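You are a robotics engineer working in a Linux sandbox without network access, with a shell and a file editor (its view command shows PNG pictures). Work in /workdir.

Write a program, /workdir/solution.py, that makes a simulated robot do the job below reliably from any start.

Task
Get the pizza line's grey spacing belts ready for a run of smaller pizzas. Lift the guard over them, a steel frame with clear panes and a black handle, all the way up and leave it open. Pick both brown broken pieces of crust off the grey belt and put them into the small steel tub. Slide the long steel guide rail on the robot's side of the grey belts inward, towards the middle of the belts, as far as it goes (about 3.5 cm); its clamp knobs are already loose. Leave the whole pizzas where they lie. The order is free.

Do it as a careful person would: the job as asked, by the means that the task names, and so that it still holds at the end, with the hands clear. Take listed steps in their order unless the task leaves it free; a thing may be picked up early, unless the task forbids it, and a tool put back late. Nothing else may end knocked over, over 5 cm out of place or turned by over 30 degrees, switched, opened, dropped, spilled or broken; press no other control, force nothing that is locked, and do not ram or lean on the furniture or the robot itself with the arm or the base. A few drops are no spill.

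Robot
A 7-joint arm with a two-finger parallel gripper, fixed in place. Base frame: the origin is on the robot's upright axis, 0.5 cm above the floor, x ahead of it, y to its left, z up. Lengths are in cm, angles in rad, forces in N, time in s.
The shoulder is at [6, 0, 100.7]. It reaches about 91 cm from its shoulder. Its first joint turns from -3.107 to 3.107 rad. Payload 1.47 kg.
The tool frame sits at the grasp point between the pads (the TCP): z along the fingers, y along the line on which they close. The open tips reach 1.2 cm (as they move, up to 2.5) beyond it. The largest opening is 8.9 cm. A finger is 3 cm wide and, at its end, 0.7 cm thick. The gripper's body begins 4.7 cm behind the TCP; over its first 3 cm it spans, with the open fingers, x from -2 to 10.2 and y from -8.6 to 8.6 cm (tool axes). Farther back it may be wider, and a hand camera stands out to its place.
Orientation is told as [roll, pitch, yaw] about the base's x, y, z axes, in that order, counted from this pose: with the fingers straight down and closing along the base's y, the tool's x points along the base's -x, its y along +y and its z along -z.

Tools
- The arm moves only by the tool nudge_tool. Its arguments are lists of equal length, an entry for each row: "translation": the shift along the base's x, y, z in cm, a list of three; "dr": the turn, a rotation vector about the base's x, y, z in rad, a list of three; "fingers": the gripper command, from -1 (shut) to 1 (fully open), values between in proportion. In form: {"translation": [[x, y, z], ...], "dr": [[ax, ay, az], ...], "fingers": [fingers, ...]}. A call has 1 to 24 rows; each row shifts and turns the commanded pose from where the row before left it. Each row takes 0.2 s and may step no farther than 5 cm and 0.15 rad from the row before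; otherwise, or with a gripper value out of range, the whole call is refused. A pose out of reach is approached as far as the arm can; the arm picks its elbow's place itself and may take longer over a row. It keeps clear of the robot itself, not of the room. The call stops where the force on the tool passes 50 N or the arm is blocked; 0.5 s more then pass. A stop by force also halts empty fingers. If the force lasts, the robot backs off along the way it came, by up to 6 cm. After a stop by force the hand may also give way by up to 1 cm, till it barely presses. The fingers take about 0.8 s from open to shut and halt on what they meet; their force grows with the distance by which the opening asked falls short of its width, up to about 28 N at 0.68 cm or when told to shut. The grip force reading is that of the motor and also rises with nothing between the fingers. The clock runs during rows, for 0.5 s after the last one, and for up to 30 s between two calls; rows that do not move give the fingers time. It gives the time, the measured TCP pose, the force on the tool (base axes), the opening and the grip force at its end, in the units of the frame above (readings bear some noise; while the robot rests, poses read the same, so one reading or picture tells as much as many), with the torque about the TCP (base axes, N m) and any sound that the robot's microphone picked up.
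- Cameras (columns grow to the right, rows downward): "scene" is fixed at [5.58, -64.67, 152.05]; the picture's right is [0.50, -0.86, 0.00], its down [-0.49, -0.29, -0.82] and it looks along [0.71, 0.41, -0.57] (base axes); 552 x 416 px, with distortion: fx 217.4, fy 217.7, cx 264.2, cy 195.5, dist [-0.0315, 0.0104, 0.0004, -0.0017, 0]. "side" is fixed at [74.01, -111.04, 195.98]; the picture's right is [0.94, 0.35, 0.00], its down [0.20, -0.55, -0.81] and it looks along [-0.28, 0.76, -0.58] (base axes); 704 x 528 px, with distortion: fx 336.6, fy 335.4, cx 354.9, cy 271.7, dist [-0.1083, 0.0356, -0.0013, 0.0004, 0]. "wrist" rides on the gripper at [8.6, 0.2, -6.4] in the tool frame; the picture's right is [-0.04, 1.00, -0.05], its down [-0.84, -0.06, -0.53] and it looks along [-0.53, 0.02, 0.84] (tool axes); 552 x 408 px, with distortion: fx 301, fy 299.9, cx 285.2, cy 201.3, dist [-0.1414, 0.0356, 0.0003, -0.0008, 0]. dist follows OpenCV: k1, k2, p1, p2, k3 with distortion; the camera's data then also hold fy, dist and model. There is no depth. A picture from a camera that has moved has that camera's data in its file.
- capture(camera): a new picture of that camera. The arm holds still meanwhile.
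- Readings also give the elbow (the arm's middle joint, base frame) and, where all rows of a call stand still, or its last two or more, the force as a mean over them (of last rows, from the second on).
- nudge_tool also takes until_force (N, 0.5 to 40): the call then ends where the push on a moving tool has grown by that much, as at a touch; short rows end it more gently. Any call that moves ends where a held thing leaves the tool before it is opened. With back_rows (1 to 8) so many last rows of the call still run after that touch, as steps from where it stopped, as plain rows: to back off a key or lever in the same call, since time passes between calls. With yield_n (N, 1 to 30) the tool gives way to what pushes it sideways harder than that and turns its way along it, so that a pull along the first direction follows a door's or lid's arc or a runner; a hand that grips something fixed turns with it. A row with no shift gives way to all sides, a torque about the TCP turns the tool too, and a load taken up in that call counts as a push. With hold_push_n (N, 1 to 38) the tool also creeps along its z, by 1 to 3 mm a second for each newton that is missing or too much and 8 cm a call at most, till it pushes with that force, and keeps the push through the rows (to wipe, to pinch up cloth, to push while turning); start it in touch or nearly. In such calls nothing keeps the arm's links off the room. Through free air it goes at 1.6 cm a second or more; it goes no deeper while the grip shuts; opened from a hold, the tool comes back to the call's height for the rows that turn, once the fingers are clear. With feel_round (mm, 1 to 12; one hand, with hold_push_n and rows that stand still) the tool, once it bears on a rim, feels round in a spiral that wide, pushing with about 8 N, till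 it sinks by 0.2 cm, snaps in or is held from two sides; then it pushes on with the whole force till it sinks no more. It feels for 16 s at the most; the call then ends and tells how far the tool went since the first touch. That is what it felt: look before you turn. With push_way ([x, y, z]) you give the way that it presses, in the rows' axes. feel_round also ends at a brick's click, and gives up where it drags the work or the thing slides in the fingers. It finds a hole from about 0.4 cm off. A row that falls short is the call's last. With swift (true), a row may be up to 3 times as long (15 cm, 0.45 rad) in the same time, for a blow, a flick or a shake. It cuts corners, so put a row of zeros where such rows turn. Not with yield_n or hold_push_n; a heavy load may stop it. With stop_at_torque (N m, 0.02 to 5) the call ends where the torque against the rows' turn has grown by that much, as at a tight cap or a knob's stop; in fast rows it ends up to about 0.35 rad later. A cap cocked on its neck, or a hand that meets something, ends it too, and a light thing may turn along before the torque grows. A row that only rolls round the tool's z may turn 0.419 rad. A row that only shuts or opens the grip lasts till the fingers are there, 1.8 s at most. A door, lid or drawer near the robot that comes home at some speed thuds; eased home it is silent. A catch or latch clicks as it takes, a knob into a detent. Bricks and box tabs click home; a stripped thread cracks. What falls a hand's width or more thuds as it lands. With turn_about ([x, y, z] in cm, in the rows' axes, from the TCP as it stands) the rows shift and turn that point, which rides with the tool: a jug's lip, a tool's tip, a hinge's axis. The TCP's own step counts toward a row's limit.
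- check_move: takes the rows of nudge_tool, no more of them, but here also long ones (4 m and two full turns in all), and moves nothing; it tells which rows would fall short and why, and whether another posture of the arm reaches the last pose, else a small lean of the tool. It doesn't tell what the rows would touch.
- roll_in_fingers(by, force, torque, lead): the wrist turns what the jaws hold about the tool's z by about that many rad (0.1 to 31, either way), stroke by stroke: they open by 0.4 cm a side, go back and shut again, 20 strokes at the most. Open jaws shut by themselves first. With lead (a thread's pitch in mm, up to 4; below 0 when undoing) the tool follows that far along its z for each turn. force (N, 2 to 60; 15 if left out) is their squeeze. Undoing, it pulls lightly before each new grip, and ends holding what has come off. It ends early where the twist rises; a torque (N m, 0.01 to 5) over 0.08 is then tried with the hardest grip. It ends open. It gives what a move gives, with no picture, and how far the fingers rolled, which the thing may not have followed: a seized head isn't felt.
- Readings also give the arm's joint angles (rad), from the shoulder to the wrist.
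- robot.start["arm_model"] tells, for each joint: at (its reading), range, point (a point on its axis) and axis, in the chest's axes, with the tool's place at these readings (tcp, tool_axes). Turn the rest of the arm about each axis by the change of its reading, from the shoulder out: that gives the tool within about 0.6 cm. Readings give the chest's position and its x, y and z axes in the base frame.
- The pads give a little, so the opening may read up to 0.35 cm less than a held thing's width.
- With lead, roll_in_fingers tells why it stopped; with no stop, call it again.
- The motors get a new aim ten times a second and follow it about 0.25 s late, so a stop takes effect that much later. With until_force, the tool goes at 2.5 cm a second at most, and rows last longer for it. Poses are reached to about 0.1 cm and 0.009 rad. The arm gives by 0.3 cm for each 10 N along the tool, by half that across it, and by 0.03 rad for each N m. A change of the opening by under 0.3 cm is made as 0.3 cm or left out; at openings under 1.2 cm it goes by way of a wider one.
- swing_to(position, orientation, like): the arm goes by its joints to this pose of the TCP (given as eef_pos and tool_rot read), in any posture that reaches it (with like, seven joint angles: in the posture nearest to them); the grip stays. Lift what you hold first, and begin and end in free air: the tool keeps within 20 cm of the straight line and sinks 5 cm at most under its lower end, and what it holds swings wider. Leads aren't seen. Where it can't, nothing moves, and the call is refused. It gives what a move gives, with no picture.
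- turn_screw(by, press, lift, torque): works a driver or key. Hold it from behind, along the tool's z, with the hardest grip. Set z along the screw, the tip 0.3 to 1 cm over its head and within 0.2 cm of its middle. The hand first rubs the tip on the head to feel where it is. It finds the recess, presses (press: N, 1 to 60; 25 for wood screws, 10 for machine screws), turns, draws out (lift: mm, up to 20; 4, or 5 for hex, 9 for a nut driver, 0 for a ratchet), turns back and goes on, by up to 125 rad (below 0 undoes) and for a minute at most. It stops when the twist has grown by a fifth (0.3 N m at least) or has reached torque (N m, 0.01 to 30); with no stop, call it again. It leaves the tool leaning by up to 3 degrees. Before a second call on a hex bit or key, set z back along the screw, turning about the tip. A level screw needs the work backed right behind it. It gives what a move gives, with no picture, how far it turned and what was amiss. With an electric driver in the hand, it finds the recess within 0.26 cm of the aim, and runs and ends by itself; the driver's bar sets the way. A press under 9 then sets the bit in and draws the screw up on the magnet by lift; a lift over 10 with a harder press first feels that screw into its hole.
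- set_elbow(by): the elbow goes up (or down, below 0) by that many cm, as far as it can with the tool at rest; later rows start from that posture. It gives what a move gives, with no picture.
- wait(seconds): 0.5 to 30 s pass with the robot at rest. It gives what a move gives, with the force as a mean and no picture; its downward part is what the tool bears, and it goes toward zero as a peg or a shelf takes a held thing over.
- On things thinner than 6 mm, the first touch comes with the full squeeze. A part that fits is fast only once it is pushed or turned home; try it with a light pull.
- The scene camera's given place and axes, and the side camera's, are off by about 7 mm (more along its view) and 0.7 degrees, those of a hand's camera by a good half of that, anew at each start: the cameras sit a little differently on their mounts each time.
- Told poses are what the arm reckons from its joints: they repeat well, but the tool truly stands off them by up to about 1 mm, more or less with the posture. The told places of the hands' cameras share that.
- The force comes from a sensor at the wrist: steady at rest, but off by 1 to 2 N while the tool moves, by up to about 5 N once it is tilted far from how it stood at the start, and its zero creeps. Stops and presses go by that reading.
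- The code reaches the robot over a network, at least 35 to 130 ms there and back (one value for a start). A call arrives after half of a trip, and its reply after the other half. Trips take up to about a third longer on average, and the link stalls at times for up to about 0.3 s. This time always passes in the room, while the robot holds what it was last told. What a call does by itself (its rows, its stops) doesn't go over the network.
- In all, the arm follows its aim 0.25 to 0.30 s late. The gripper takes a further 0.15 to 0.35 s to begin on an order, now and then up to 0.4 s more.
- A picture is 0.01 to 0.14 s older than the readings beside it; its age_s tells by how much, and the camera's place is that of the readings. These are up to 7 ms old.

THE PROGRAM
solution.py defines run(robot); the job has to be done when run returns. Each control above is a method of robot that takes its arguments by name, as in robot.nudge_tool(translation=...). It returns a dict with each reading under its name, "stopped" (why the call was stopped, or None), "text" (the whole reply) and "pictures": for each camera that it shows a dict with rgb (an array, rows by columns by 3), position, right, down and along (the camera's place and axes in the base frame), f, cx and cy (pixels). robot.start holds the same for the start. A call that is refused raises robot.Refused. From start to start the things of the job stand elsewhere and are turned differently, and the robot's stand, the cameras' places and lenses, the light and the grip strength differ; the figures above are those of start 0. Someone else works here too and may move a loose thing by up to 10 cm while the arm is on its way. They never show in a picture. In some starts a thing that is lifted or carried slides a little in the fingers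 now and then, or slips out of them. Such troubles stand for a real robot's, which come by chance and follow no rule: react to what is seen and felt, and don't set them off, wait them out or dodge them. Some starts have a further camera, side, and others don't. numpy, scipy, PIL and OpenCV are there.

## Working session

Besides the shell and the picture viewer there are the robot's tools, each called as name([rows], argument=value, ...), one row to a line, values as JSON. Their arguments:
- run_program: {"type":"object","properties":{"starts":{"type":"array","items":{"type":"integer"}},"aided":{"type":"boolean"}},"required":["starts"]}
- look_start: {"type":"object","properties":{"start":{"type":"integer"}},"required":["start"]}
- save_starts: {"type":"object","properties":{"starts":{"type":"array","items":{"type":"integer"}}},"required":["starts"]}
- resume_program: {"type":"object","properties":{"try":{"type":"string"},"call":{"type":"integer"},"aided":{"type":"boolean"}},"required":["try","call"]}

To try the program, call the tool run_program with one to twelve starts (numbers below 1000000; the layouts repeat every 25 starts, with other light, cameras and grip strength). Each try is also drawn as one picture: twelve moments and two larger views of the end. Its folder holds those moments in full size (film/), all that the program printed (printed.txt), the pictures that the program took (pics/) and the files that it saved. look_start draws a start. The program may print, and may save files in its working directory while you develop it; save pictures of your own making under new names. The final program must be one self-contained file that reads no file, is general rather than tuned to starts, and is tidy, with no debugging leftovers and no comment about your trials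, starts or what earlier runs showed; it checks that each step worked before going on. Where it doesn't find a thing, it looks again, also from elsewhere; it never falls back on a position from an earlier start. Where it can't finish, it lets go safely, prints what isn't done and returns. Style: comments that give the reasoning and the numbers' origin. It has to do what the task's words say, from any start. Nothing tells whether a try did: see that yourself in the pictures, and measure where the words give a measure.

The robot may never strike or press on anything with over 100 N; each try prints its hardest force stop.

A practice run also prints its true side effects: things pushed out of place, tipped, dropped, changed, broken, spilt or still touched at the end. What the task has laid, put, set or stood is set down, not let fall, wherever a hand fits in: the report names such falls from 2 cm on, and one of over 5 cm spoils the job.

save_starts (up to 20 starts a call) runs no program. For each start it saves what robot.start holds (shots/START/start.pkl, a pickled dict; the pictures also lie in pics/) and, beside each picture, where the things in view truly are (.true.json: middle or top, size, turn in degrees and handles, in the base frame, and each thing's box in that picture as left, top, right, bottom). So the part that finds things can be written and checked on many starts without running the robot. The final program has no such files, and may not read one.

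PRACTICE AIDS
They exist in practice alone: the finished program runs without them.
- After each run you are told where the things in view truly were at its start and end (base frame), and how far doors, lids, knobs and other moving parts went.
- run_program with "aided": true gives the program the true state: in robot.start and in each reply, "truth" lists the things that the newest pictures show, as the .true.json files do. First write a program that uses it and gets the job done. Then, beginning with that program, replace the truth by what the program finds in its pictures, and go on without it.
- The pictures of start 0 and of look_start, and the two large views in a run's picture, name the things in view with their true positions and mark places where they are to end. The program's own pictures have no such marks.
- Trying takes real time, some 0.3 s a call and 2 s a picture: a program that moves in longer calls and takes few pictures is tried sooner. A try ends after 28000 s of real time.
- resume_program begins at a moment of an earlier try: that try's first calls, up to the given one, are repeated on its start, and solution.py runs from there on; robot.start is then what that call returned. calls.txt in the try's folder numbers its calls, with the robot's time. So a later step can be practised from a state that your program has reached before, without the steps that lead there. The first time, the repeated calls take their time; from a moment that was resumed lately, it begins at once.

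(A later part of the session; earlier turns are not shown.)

```bash
cd /workdir && cat src/stub.py src/devhook.py vw.py ed.py; ls runs
```

```text
class View:
    def __init__(self, picture, line, hand=None):
        axes=np.array([picture['right'],picture['down'],picture['along']]).T
        self.pose=line.from_base(Pose(np.array(picture['position']),axes))
def rough_place(p): return SPY[0].L.place
def find_tub(v):
    S=SPY[0];t=S.get('tub')[0]
    return Tub(S.m(t['centre'])*[1,1,0],t['yaw']-np.degrees(S.L.place[3]),t['size'][0]/19.2)
def find_pizzas(v): return [np.array([17.,-37,0]),np.array([19.,15,0])]
def find_guard(v): return SPY[0].get('guard')[0]['now']
def find_crusts(v):
    S=SPY[0]; tub=find_tub(v)
    return [c for c in true_crusts(S.truth,S.L) if length((c.at-tub.at)[:2])>9]
def holds_crust(v):
    S=SPY[0]; h=JOB[0].hand; p=h.pose.at+lowest_corner(h.pose.axes,h.opening)
    return any(length(S.m(t['centre'])-p)<3.5 for t in S.get('crust'))


# ---- development only
import pickle, time
np.set_printoptions(precision=2,suppress=True,linewidth=220)
def true_place(T):
    g=[t for t in T if t['name']=='guard lid'][0]
    r=[t for t in T if 'guide rail' in t['name']][0]
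    P=np.array(g['pivot']); ax=np.array(r['axis']); ax/=np.linalg.norm(ax)
    H=np.array(r['handles'][0])-ax*r['now']
    d=P-H
    return np.array([H[0],H[1],(H[2]+P[2]-28.0)/2-8.5,np.arctan2(d[1],d[0])-np.radians(35.84)])
def true_crusts(T,L):
    out=[]
    for t in T:
        if 'crust' in t['name']:
            c=(np.array(t['centre'])-L.origin)@L.axes
            if 'corners' in t:
                K=(np.array(t['corners'])-L.origin)@L.axes
                (_,_),(a,b),h=cv2.minAreaRect(K[:,:2].astype('f4'))
                if a<b: a,b,h=b,a,h+90
            else: a,b,h=5,3,0
            out.append(Crust(np.array([c[0],c[1],PIZZA_TOP if c[2]>1.9 else 0]),(h+90)%180-90,a,b))
    return out
SPY=[None]; LABEL=['']
def log(*a): print('     ',*a,file=SPY[0].out,flush=True)
class Spy:
    def __init__(s,robot):
        s.r=robot; s.start=robot.start; s.Refused=robot.Refused; s.truth=robot.start.get('truth'); s.n=0
        s.L=Line(true_place(s.truth)) if s.truth else None
        s.out=open('spy.txt','w'); s.last=None; s.pics=[]; s.reading={k:v for k,v in s.start.items() if k not in('pictures','truth','text')}
    def get(s,n): return [t for t in s.truth if n in t['name']]
    def m(s,p): return (np.array(p)-s.L.origin)@s.L.axes
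    def __getattr__(s,name):
        def call(**kw):
            try: r=getattr(s.r,name)(**kw)
            except s.r.Refused as e:
                print('   REFUSED',name,e,np.array(kw.get('like',0)),file=s.out,flush=True); print('REFUSED',name,np.array(kw.get('like',0))); raise
            s.n+=1
            t='%d %s %s'%(s.n,name,{k:v for k,v in kw.items() if k not in('translation','dr','fingers','like','position','orientation')} or '')
            if 'eef_pos' in r:
                p=s.m(r['eef_pos']) if s.L else np.array(r['eef_pos']); F=np.array(r['wrist_force'])@(s.L.axes if s.L else np.eye(3))
                t+=' t%.0f p%s F%s w%.2f g%.0f q%s'%(r['t'],p,F.round(1),r['gripper_width'],r['grip_force'],np.array(r['joint angles']))
                if 'like' in kw and abs(np.array(kw['like'])-r['joint angles']).max()>.25: t+=' UNLIKE %s'%np.array(kw['like'])
                if r['stopped']: t+=' STOP '+r['stopped'][:90]
                for k in r:
                    if 'sound' in k or 'hear' in k: t+=' SOUND %s'%r[k]
            if r.get('truth'):
                names={x['name'] for x in r['truth']}
                s.truth=r['truth']+[x for x in s.truth if x['name'] not in names]
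                st=str([x['now'] if 'now' in x else s.m(x['centre']).round(1).tolist() for n in ('guard','guide rail','crust','tub') for x in s.get(n)])
                if st!=s.last: t+='\n      TRUTH '+st; s.last=st
            if name=='capture':
                t+=' '+LABEL[0]+' cpu%.0f'%time.process_time()
                P=dict(r['pictures'][kw['camera']]); P['rgb']=cv2.imencode('.png',P['rgb'])[1]
                s.pics.append(dict(label=LABEL[0],camera=kw['camera'],n=s.n,picture=P,truth=s.truth,seen=r.get('truth'),place=s.L.place if s.L else None,reading=s.reading,used=JOB[0].line.place.copy()))
                pickle.dump(s.pics,open('views.pkl','wb'))
            elif 'eef_pos' in r: s.reading={k:v for k,v in r.items() if k not in('pictures','truth','text')}
            print(t,file=s.out,flush=True)
            return r
        return call

JOB=[None]
if 'Job' in globals():
    _run=run; _init=Job.__init__
    def _i(self,robot): JOB[0]=self; _init(self,robot)
    Job.__init__=_i
    def run(robot):
        SPY[0]=Spy(robot); _run(SPY[0]); print('cpu',round(time.process_time()))
import pickle,sys,cv2,numpy as np,glob
def load(run):
    V=pickle.load(open(run+'/views.pkl','rb'))
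    for v in V: v['picture']['rgb']=cv2.imdecode(v['picture']['rgb'],1); v['run']=run.split('/')[-1]
    return V
def sheet(ims,cols,out,scale=1):
    h=max(i.shape[0] for i in ims);w=max(i.shape[1] for i in ims)
    S=np.zeros((h*-(-len(ims)//cols),w*cols,3),'u1')
    for k,i in enumerate(ims): S[k//cols*h:k//cols*h+i.shape[0],k%cols*w:k%cols*w+i.shape[1]]=i
    cv2.imwrite(out,cv2.resize(S[...,::-1],None,fx=scale,fy=scale,interpolation=cv2.INTER_AREA if scale<1 else cv2.INTER_CUBIC))
def tag(im,t): im=np.ascontiguousarray(im).copy(); cv2.putText(im,t,(4,18),0,.6,(0,0,0),4); cv2.putText(im,t,(4,18),0,.6,(255,255,0),1); return im
if __name__=='__main__':
    labels=sys.argv[1].split(','); n=int(sys.argv[2]); cols=int(sys.argv[3]); ims=[]
    for r in sys.argv[4:]:
        ims+=[tag(v['picture']['rgb'],'%s %s %d'%(v['run'],v['label'],v['n'])) for v in load(r) if labels==['all'] or v['label'] in labels][:n]
    sheet(ims,cols,'tmp/z.png',min(1,3/cols))
class Ed:
    def __init__(s,f): s.f=f; s.s=open(f).read()
    def rep(s,a,b):
        assert s.s.count(a)>=1,('missing',a)
        s.s=s.s.replace(a,b,1); return s
    def between(s,a,b,new):
        i=s.s.index(a); j=s.s.index(b,i) if b else len(s.s); s.s=s.s[:i]+new+s.s[j:]; return s
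    def __enter__(s): return s
    def __exit__(s,t,*a):
        if t is None: open(s.f,'w').write(s.s)
003_start12
004_start13
005_start0
006_start0
007_start0
008_start0
009_start12
010_start12
011_start0
011_start19
012_start0
013_start0
013_start18
013_start19
014_start1
014_start2
014_start3
014_start32
014_start38
014_start4
014_start44
014_start6
```

```bash
cd /workdir && cut -c1-230 runs/014_start38/spy.txt | sed -n 30,140p
```

```text
24 nudge_tool {'until_force': 25} t55 p[-23.52   3.8   76.25] F[0.9 0.2 2.4] w2.57 g1 q[ 0.87 -0.1  -0.48  0.96 -0.84  0.8  -1.03]
      TRUTH [51.4, 0.0, [12.1, -10.9, 0.6], [23.1, -12.7, 0.5], [14.8, -68.3, 3.8]]
25 nudge_tool  t56 p[-32.02  -1.53  75.7 ] F[ 0.5 -0.4  0.6] w2.54 g0 q[ 0.92 -0.38 -0.17  1.21 -1.2   1.03 -0.87]
      TRUTH [52.0, 0.0, [12.1, -10.9, 0.6], [23.1, -12.7, 0.5], [14.8, -68.3, 3.8]]
26 swing_to  t58 p[-39.85  -5.89  83.12] F[ 0.1 -0.7  0.8] w2.54 g0 q[ 1.22 -0.48 -0.15  1.2  -1.5   0.96 -0.82]
27 swing_to  t61 p[-38.77   0.88  67.1 ] F[ 0.2 -0.6  0.6] w2.54 g0 q[ 1.02 -0.61 -0.07  1.87 -1.97  1.18 -0.16]
28 capture {'camera': 'wrist'} guard cpu4
29 swing_to  t62 p[-29.89   9.1   46.52] F[ 0.2 -0.1  0.4] w2.54 g0 q[ 0.54 -0.5  -0.01  2.02 -1.31  0.78 -0.13]
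30 swing_to  t64 p[-19.17   7.23  33.29] F[ 0.3 -0.2  0.6] w2.54 g0 q[ 0.1  -0.39  0.04  2.17 -0.66  0.4  -0.1 ]
31 swing_to  t66 p[-4.23 -7.47 27.7 ] F[ 0.3 -0.2  0.2] w2.54 g0 q[-0.34 -0.28  0.06  2.32 -0.02  0.01 -0.07]
32 swing_to  t68 p[  3.48 -16.43  19.94] F[ 0.3 -0.   0.6] w2.54 g0 q[-0.48 -0.07  0.02  2.15 -0.02  0.23  0.04]
33 capture {'camera': 'wrist'} crusts cpu4
34 swing_to  t69 p[  6.68 -13.44  14.2 ] F[-0.1  0.   0.1] w2.54 g0 q[-0.46  0.2   0.03  1.79 -0.04  0.64  0.15]
35 swing_to  t71 p[  7.03 -11.37   8.26] F[0.1 0.1 0.3] w2.54 g0 q[-0.4   0.47  0.02  1.43 -0.07  1.04  0.28]
36 nudge_tool  t72 p[  7.05 -11.36   8.4 ] F[-0.1 -0.1  0.2] w5.66 g0 q[-0.4   0.47  0.02  1.43 -0.07  1.04  0.28]
37 capture {'camera': 'wrist'} close cpu5
38 nudge_tool {'until_force': 3} t76 p[  8.62 -11.26   4.12] F[-0.1  0.   0. ] w5.66 g0 q[-0.41  0.55  0.01  1.42 -0.07  0.97  0.27]
39 nudge_tool {'until_force': 1.5} t79 p[  8.62 -11.27   2.42] F[-0.2  0.2  0.9] w5.66 g0 q[-0.41  0.57  0.01  1.45 -0.07  0.93  0.28] STOP stopped in row 16: the force on the tool changed by as much as was asked; the commanded po
      felt [-0.   -0.    0.05] way 0.862900706132253 [3.48 0.38 0.  ] 11.999999999999988 Plan(room=np.float64(4.0), joints=array([-0.38,  0.47, -0.02,  1.43, -0.05,  1.04,  0.26]))
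40 nudge_tool  t80 p[  8.48 -11.23   2.79] F[-0.1  0.1  0.2] w5.66 g0 q[-0.41  0.55  0.01  1.46 -0.07  0.92  0.27]
41 nudge_tool {'until_force': 5} t83 p[ 11.97 -10.91   2.89] F[-0.1  0.   0.2] w5.66 g0 q[-0.41  0.69  0.01  1.24 -0.06  1.    0.25]
42 nudge_tool  t84 p[ 11.98 -10.92   2.9 ] F[-0.2 -0.3  0.5] w1.44 g2 q[-0.41  0.69  0.01  1.24 -0.06  1.    0.25]
      TRUTH [52.0, 0.0, [12.1, -11.0, 0.6], [23.1, -12.7, 0.5], [14.8, -68.3, 3.8]]
43 nudge_tool {'until_force': 10} t89 p[  6.98 -11.43   8.4 ] F[-0.1  0.  -0.1] w1.40 g0 q[-0.39  0.46  0.01  1.45 -0.06  1.03  0.27]
      TRUTH [52.0, 0.0, [7.0, -11.7, 5.6], [23.1, -12.7, 0.5], [14.8, -68.3, 3.8]]
44 capture {'camera': 'wrist'} held cpu5
      drop 0.0 [ 0.36 -0.18  3.28] 24.00000000000002 0.375 4.0
45 nudge_tool  t96 p[ 11.3  -49.84  14.9 ] F[ 0.1 -0.1  0. ] w1.40 g0 q[-0.78  0.33 -0.24  1.59  0.1   0.72 -0.04]
      TRUTH [52.0, 0.0, [11.9, -50.4, 11.9], [23.1, -12.7, 0.5], [14.8, -68.3, 3.8]]
46 nudge_tool  t99 p[ 13.33 -67.51  14.59] F[-0.3  0.2  0.4] w1.40 g0 q[-1.08  0.79 -0.28  0.84  0.23  1.1  -0.08]
      TRUTH [52.0, 0.0, [13.6, -68.0, 11.6], [23.1, -12.7, 0.5], [14.8, -68.3, 3.8]]
47 capture {'camera': 'wrist'}
      TRUTH [52.0, 0.0, [13.5, -68.1, 11.5], [23.1, -12.7, 0.5], [14.8, -68.3, 3.8]] overtub cpu7
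48 nudge_tool {'until_force': 3} t103 p[ 15.07 -68.43   4.76] F[-0.2 -0.1  0.5] w1.40 g0 q[-1.08  0.89 -0.26  0.96  0.25  0.9  -0.1 ]
      TRUTH [52.0, 0.0, [15.3, -69.0, 1.8], [23.1, -12.7, 0.5], [14.8, -68.3, 3.8]]
49 nudge_tool {'until_force': 1.5} t107 p[ 15.04 -68.45   3.37] F[-0.1  0.1  1.4] w1.40 g1 q[-1.08  0.89 -0.26  0.99  0.25  0.86 -0.11] STOP stopped in row 13: the force on the tool changed by as much as was asked; the commanded p
      TRUTH [52.0, 0.0, [15.3, -69.1, 0.9], [23.1, -12.7, 0.5], [14.8, -68.3, 3.8]]
      let go [-0.13  0.03  0.09] 1.4
50 nudge_tool  t108 p[ 15.04 -68.45   3.35] F[0.1 0.2 0.3] w3.47 g0 q[-1.08  0.89 -0.26  0.99  0.25  0.86 -0.11]
      TRUTH [52.0, 0.0, [14.9, -69.6, 1.0], [23.1, -12.7, 0.5], [14.8, -68.3, 3.8]]
51 nudge_tool  t111 p[ 13.38 -67.53  14.42] F[-0.4 -0.1  0. ] w3.47 g0 q[-1.09  0.8  -0.27  0.83  0.23  1.11 -0.08]
      TRUTH [52.0, 0.0, [14.5, -70.1, 1.0], [23.1, -12.7, 0.5], [14.8, -68.3, 3.8]]
52 capture {'camera': 'wrist'} laid cpu7
53 swing_to  t112 p[ -0.95 -72.77  13.69] F[-0.5  0.2  0. ] w3.47 g0 q[-1.18  0.63 -0.31  1.03  0.14  1.37 -0.04]
54 swing_to  t114 p[ 10.23 -47.5   16.85] F[-0.2  0.1  0.1] w3.47 g0 q[-0.81  0.29 -0.18  1.57  0.08  0.81 -0.01]
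55 swing_to  t116 p[  3.46 -16.5   19.93] F[-0.3 -0.1  0.3] w3.47 g0 q[-0.5  -0.07  0.03  2.15 -0.04  0.23  0.04]
56 capture {'camera': 'wrist'} crusts cpu7
57 swing_to  t119 p[  7.84 -16.84  18.64] F[ 0.2 -0.2  0.3] w3.47 g0 q[-0.48  0.07  0.01  2.02  0.52  0.2  -0.49]
58 swing_to  t121 p[ 11.53 -17.24  16.03] F[-0.  -0.4 -0.2] w3.47 g0 q[-0.37  0.22 -0.1   1.88  1.11  0.17 -1.07]
59 swing_to  t122 p[ 14.19 -17.04  12.36] F[-0.  -0.3  0.4] w3.47 g0 q[-0.28  0.37 -0.2   1.75  1.67  0.15 -1.59]
60 swing_to  t124 p[ 15.73 -15.28   8.02] F[ 0.1 -0.3  0.2] w3.47 g0 q[-0.17  0.52 -0.31  1.62  2.25  0.14 -2.14]
61 nudge_tool  t125 p[ 15.73 -15.31   8.02] F[ 0.1 -0.4  0.5] w5.89 g0 q[-0.17  0.52 -0.31  1.62  2.25  0.14 -2.14]
62 capture {'camera': 'wrist'} close cpu8
63 nudge_tool {'until_force': 3} t128 p[ 17.14 -14.82   3.83] F[ 0.2 -0.2  0.4] w5.89 g0 q[-0.17  0.63 -0.34  1.56  2.39  0.19 -2.24]
64 nudge_tool {'until_force': 1.5} t131 p[ 17.15 -14.79   2.28] F[ 0.2 -0.5  1. ] w5.89 g1 q[-0.15  0.66 -0.37  1.57  2.44  0.22 -2.27] STOP stopped in row 16: the force on the tool changed by as much as was asked; the commanded p
      felt [-0.   -0.    0.01] way 1.3764760335286457 [4.71 1.67 0.  ] 63.0 Plan(room=np.float64(3.6292909021222686), joints=array([-0.2 ,  0.52, -0.28,  1.61,  2.26,  0.12, -2.16]))
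65 nudge_tool  t132 p[ 17.11 -14.87   2.47] F[ 0.3 -0.3  0.3] w5.89 g0 q[-0.15  0.65 -0.37  1.57  2.43  0.22 -2.27]
66 nudge_tool {'until_force': 5} t135 p[ 21.82 -13.26   2.52] F[ 0.3 -0.2  0.4] w5.89 g0 q[-0.24  0.81 -0.27  1.31  2.19  0.13 -2.03]
67 nudge_tool  t137 p[ 21.85 -13.2    2.56] F[ 0.1 -0.3  0.8] w1.68 g1 q[-0.23  0.82 -0.27  1.3   2.2   0.12 -2.03]
      TRUTH [52.0, 0.0, [14.5, -70.1, 1.0], [23.1, -12.9, 0.5], [14.8, -68.3, 3.8]]
68 nudge_tool {'until_force': 10} t142 p[ 15.67 -15.39   8.09] F[ 0.2 -0.4  0.4] w1.68 g0 q[-0.18  0.52 -0.3   1.62  2.26  0.13 -2.15]
      TRUTH [52.0, 0.0, [14.5, -70.1, 1.0], [17.0, -15.2, 5.7], [14.8, -68.3, 3.8]]
69 capture {'camera': 'wrist'} held cpu8
70 nudge_tool  t146 p[ 15.67 -15.38   8.07] F[ 0.3 -0.3  0.3] w3.98 g0 q[-0.18  0.52 -0.3   1.62  2.26  0.13 -2.15]
      TRUTH [52.0, 0.0, [14.5, -70.1, 1.0], [15.6, -11.4, 0.5], [14.8, -68.3, 3.8]]
71 swing_to  t147 p[ 14.65 -11.29  10.43] F[-0.  -0.4  0.1] w3.98 g0 q[-0.27  0.45 -0.17  1.67  2.05  0.24 -1.89]
72 swing_to  t149 p[ 12.25 -17.81  16.24] F[-0.1 -0.4  0.5] w3.98 g0 q[-0.47  0.24 -0.05  1.83  1.44  0.29 -1.25]
73 swing_to  t150 p[  7.8  -22.91  20.36] F[ 0.1 -0.1  0.3] w4.02 g0 q[-0.62  0.02  0.04  2.01  0.83  0.31 -0.62]
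74 swing_to  t152 p[  2.53 -27.82  22.12] F[ 0.1 -0.1  0.3] w3.98 g0 q[-0.93 -0.19  0.26  2.17  0.2   0.36  0.01]
75 swing_to  t153 p[  2.55 -36.39  23.84] F[-0.  -0.3  0.2] w3.98 g0 q[-0.77 -0.21 -0.03  2.17 -0.05  0.35  0.06]
76 capture {'camera': 'wrist'} lost cpu11
77 swing_to  t155 p[  3.58 -16.59  20.  ] F[ 0.1 -0.2  0.4] w3.98 g0 q[-0.58 -0.07  0.11  2.15 -0.03  0.23  0.04]
78 capture {'camera': 'wrist'} crusts cpu11
79 swing_to  t157 p[  8.22 -14.14   8.51] F[0.1 0.2 0.3] w3.98 g0 q[-0.48  0.35  0.03  1.67  0.02  0.74 -0.06]
80 nudge_tool  t159 p[  8.21 -14.14   8.5 ] F[-0.1 -0.1  0.1] w5.58 g0 q[-0.48  0.35  0.03  1.67  0.02  0.74 -0.07]
81 capture {'camera': 'wrist'} close cpu12
82 nudge_tool {'until_force': 3} t162 p[  9.53 -13.58   4.18] F[-0.  -0.1  0. ] w5.58 g0 q[-0.47  0.44  0.02  1.67  0.02  0.65 -0.06]
83 nudge_tool {'until_force': 1.5} t166 p[  9.55 -13.56   2.57] F[-0.2 -0.3  0.4] w5.62 g0 q[-0.47  0.46  0.02  1.68  0.02  0.62 -0.06] STOP stopped in row 16: the force on the tool changed by as much as was asked; the commanded p
      felt [-0.   -0.    0.05] way 1.0007214943567913 [6.12 2.18 0.  ] 21.999999999999996 Plan(room=np.float64(4.0), joints=array([-0.48,  0.35,  0.03,  1.68,  0.01,  0.73, -0.06]))
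84 nudge_tool  t166 p[  9.57 -13.57   3.02] F[-0.2  0.1  0. ] w5.58 g0 q[-0.47  0.46  0.02  1.68  0.02  0.62 -0.06]
85 nudge_tool {'until_force': 5} t170 p[ 15.67 -11.45   2.94] F[-0.4  0.   0.3] w5.58 g0 q[-0.46  0.69  0.01  1.31  0.01  0.75 -0.05]
86 nudge_tool  t172 p[ 15.67 -11.45   2.99] F[-0.1  0.   0.4] w1.44 g1 q[-0.46  0.69  0.01  1.31  0.01  0.75 -0.05]
      TRUTH [52.0, 0.0, [14.5, -70.1, 1.0], [15.5, -11.4, 0.6], [14.8, -68.3, 3.8]]
87 nudge_tool {'until_force': 10} t177 p[  8.18 -14.18   8.53] F[-0.4 -0.2 -0.1] w1.40 g0 q[-0.47  0.35  0.01  1.68  0.02  0.72 -0.07]
      TRUTH [52.0, 0.0, [14.5, -70.1, 1.0], [7.9, -14.0, 5.8], [14.8, -68.3, 3.8]]
88 capture {'camera': 'wrist'} held cpu12
      drop 0.45474914675038514 [ 2.13 -2.27  3.31] 29.999999999999993 0.2375 4.0
89 nudge_tool  t185 p[ 11.01 -42.21  13.17] F[-0.1  0.4  0.2] w1.40 g0 q[-0.27  0.25 -0.71  1.99 -0.95  0.07  1.19]
      TRUTH [52.0, 0.0, [14.5, -70.1, 1.0], [12.3, -42.5, 10.5], [14.8, -68.3, 3.8]]
90 nudge_tool  t188 p[ 15.26 -68.64  14.77] F[-0.1  0.6  0.7] w1.40 g0 q[-1.06  0.84 -0.24  0.79 -0.02  1.02  0.39]
      TRUTH [52.0, 0.0, [14.5, -70.1, 1.0], [15.6, -68.5, 11.8], [14.8, -68.3, 3.8]]
91 capture {'camera': 'wrist'}
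      TRUTH [52.0, 0.0, [14.5, -70.1, 1.0], [15.6, -68.6, 11.7], [14.8, -68.3, 3.8]] overtub cpu14
92 nudge_tool {'until_force': 3} t193 p[ 16.94 -70.58   4.88] F[-0.9  0.2  0.1] w1.40 g0 q[-1.08  0.98 -0.24  0.84 -0.    0.84  0.4 ]
      TRUTH [52.0, 0.0, [14.5, -70.1, 1.0], [17.3, -70.5, 2.0], [14.8, -68.3, 3.8]]
93 nudge_tool {'until_force': 1.5} t195 p[ 16.94 -70.59   4.14] F[-0.1  0.   1.2] w1.40 g0 q[-1.08  0.98 -0.24  0.86 -0.    0.82  0.41] STOP stopped in row 8: the force on the tool changed by as much as was asked; the commanded po
      TRUTH [52.0, 0.0, [14.6, -70.0, 0.9], [17.3, -70.5, 1.6], [14.8, -68.3, 3.8]]
      let go [ 0.01 -0.01  0.83] 1.4
94 nudge_tool  t196 p[ 16.94 -70.59   4.12] F[-0.2  0.1  0.1] w3.51 g0 q[-1.08  0.98 -0.24  0.86 -0.    0.82  0.41]
      TRUTH [52.0, 0.0, [14.6, -70.0, 0.9], [17.4, -70.4, 1.8], [14.8, -68.3, 3.8]]
95 nudge_tool  t199 p[ 15.21 -68.76  14.44] F[-0.3  0.  -0.1] w3.51 g0 q[-1.06  0.85 -0.25  0.78 -0.    1.03  0.39]
      TRUTH [52.0, 0.0, [14.6, -70.0, 0.9], [17.3, -70.5, 1.9], [14.8, -68.3, 3.8]]
96 capture {'camera': 'wrist'} laid cpu14
97 swing_to  t201 p[ 14.18 -51.13  23.37] F[-0.2 -0.1  0. ] w3.51 g0 q[-0.89  0.35 -0.14  1.38  0.03  0.77  0.26]
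98 swing_to  t204 p[  4.51 -33.08  26.94] F[ 0.1 -0.4  0.2] w3.51 g0 q[-0.64 -0.15 -0.11  1.99  0.1   0.5   0.1 ]
99 swing_to  t205 p[  3.56 -16.34  19.92] F[0.1 0.1 0. ] w3.51 g0 q[-0.5  -0.07  0.04  2.14 -0.03  0.23  0.04]
100 capture {'camera': 'wrist'} crusts cpu14
101 swing_to  t206 p[  7.16 -63.63  21.88] F[ 0.3 -0.  -0.4] w3.51 g0 q[-1.09  0.19 -0.13  1.77  0.03  0.34 -0.01]
102 capture {'camera': 'wrist'} tubcheck cpu14
103 nudge_tool  t208 p[  7.19 -63.56  21.91] F[-0.1 -0.1  0.2] w0.00 g22 q[-1.08  0.19 -0.13  1.77  0.03  0.34 -0.  ]
104 swing_to  t209 p[  6.99 -34.44  15.46] F[-0.2  0.9  0.5] w0.00 g22 q[-0.77  0.09  0.01  1.9  -0.07  0.62  0.27]
```

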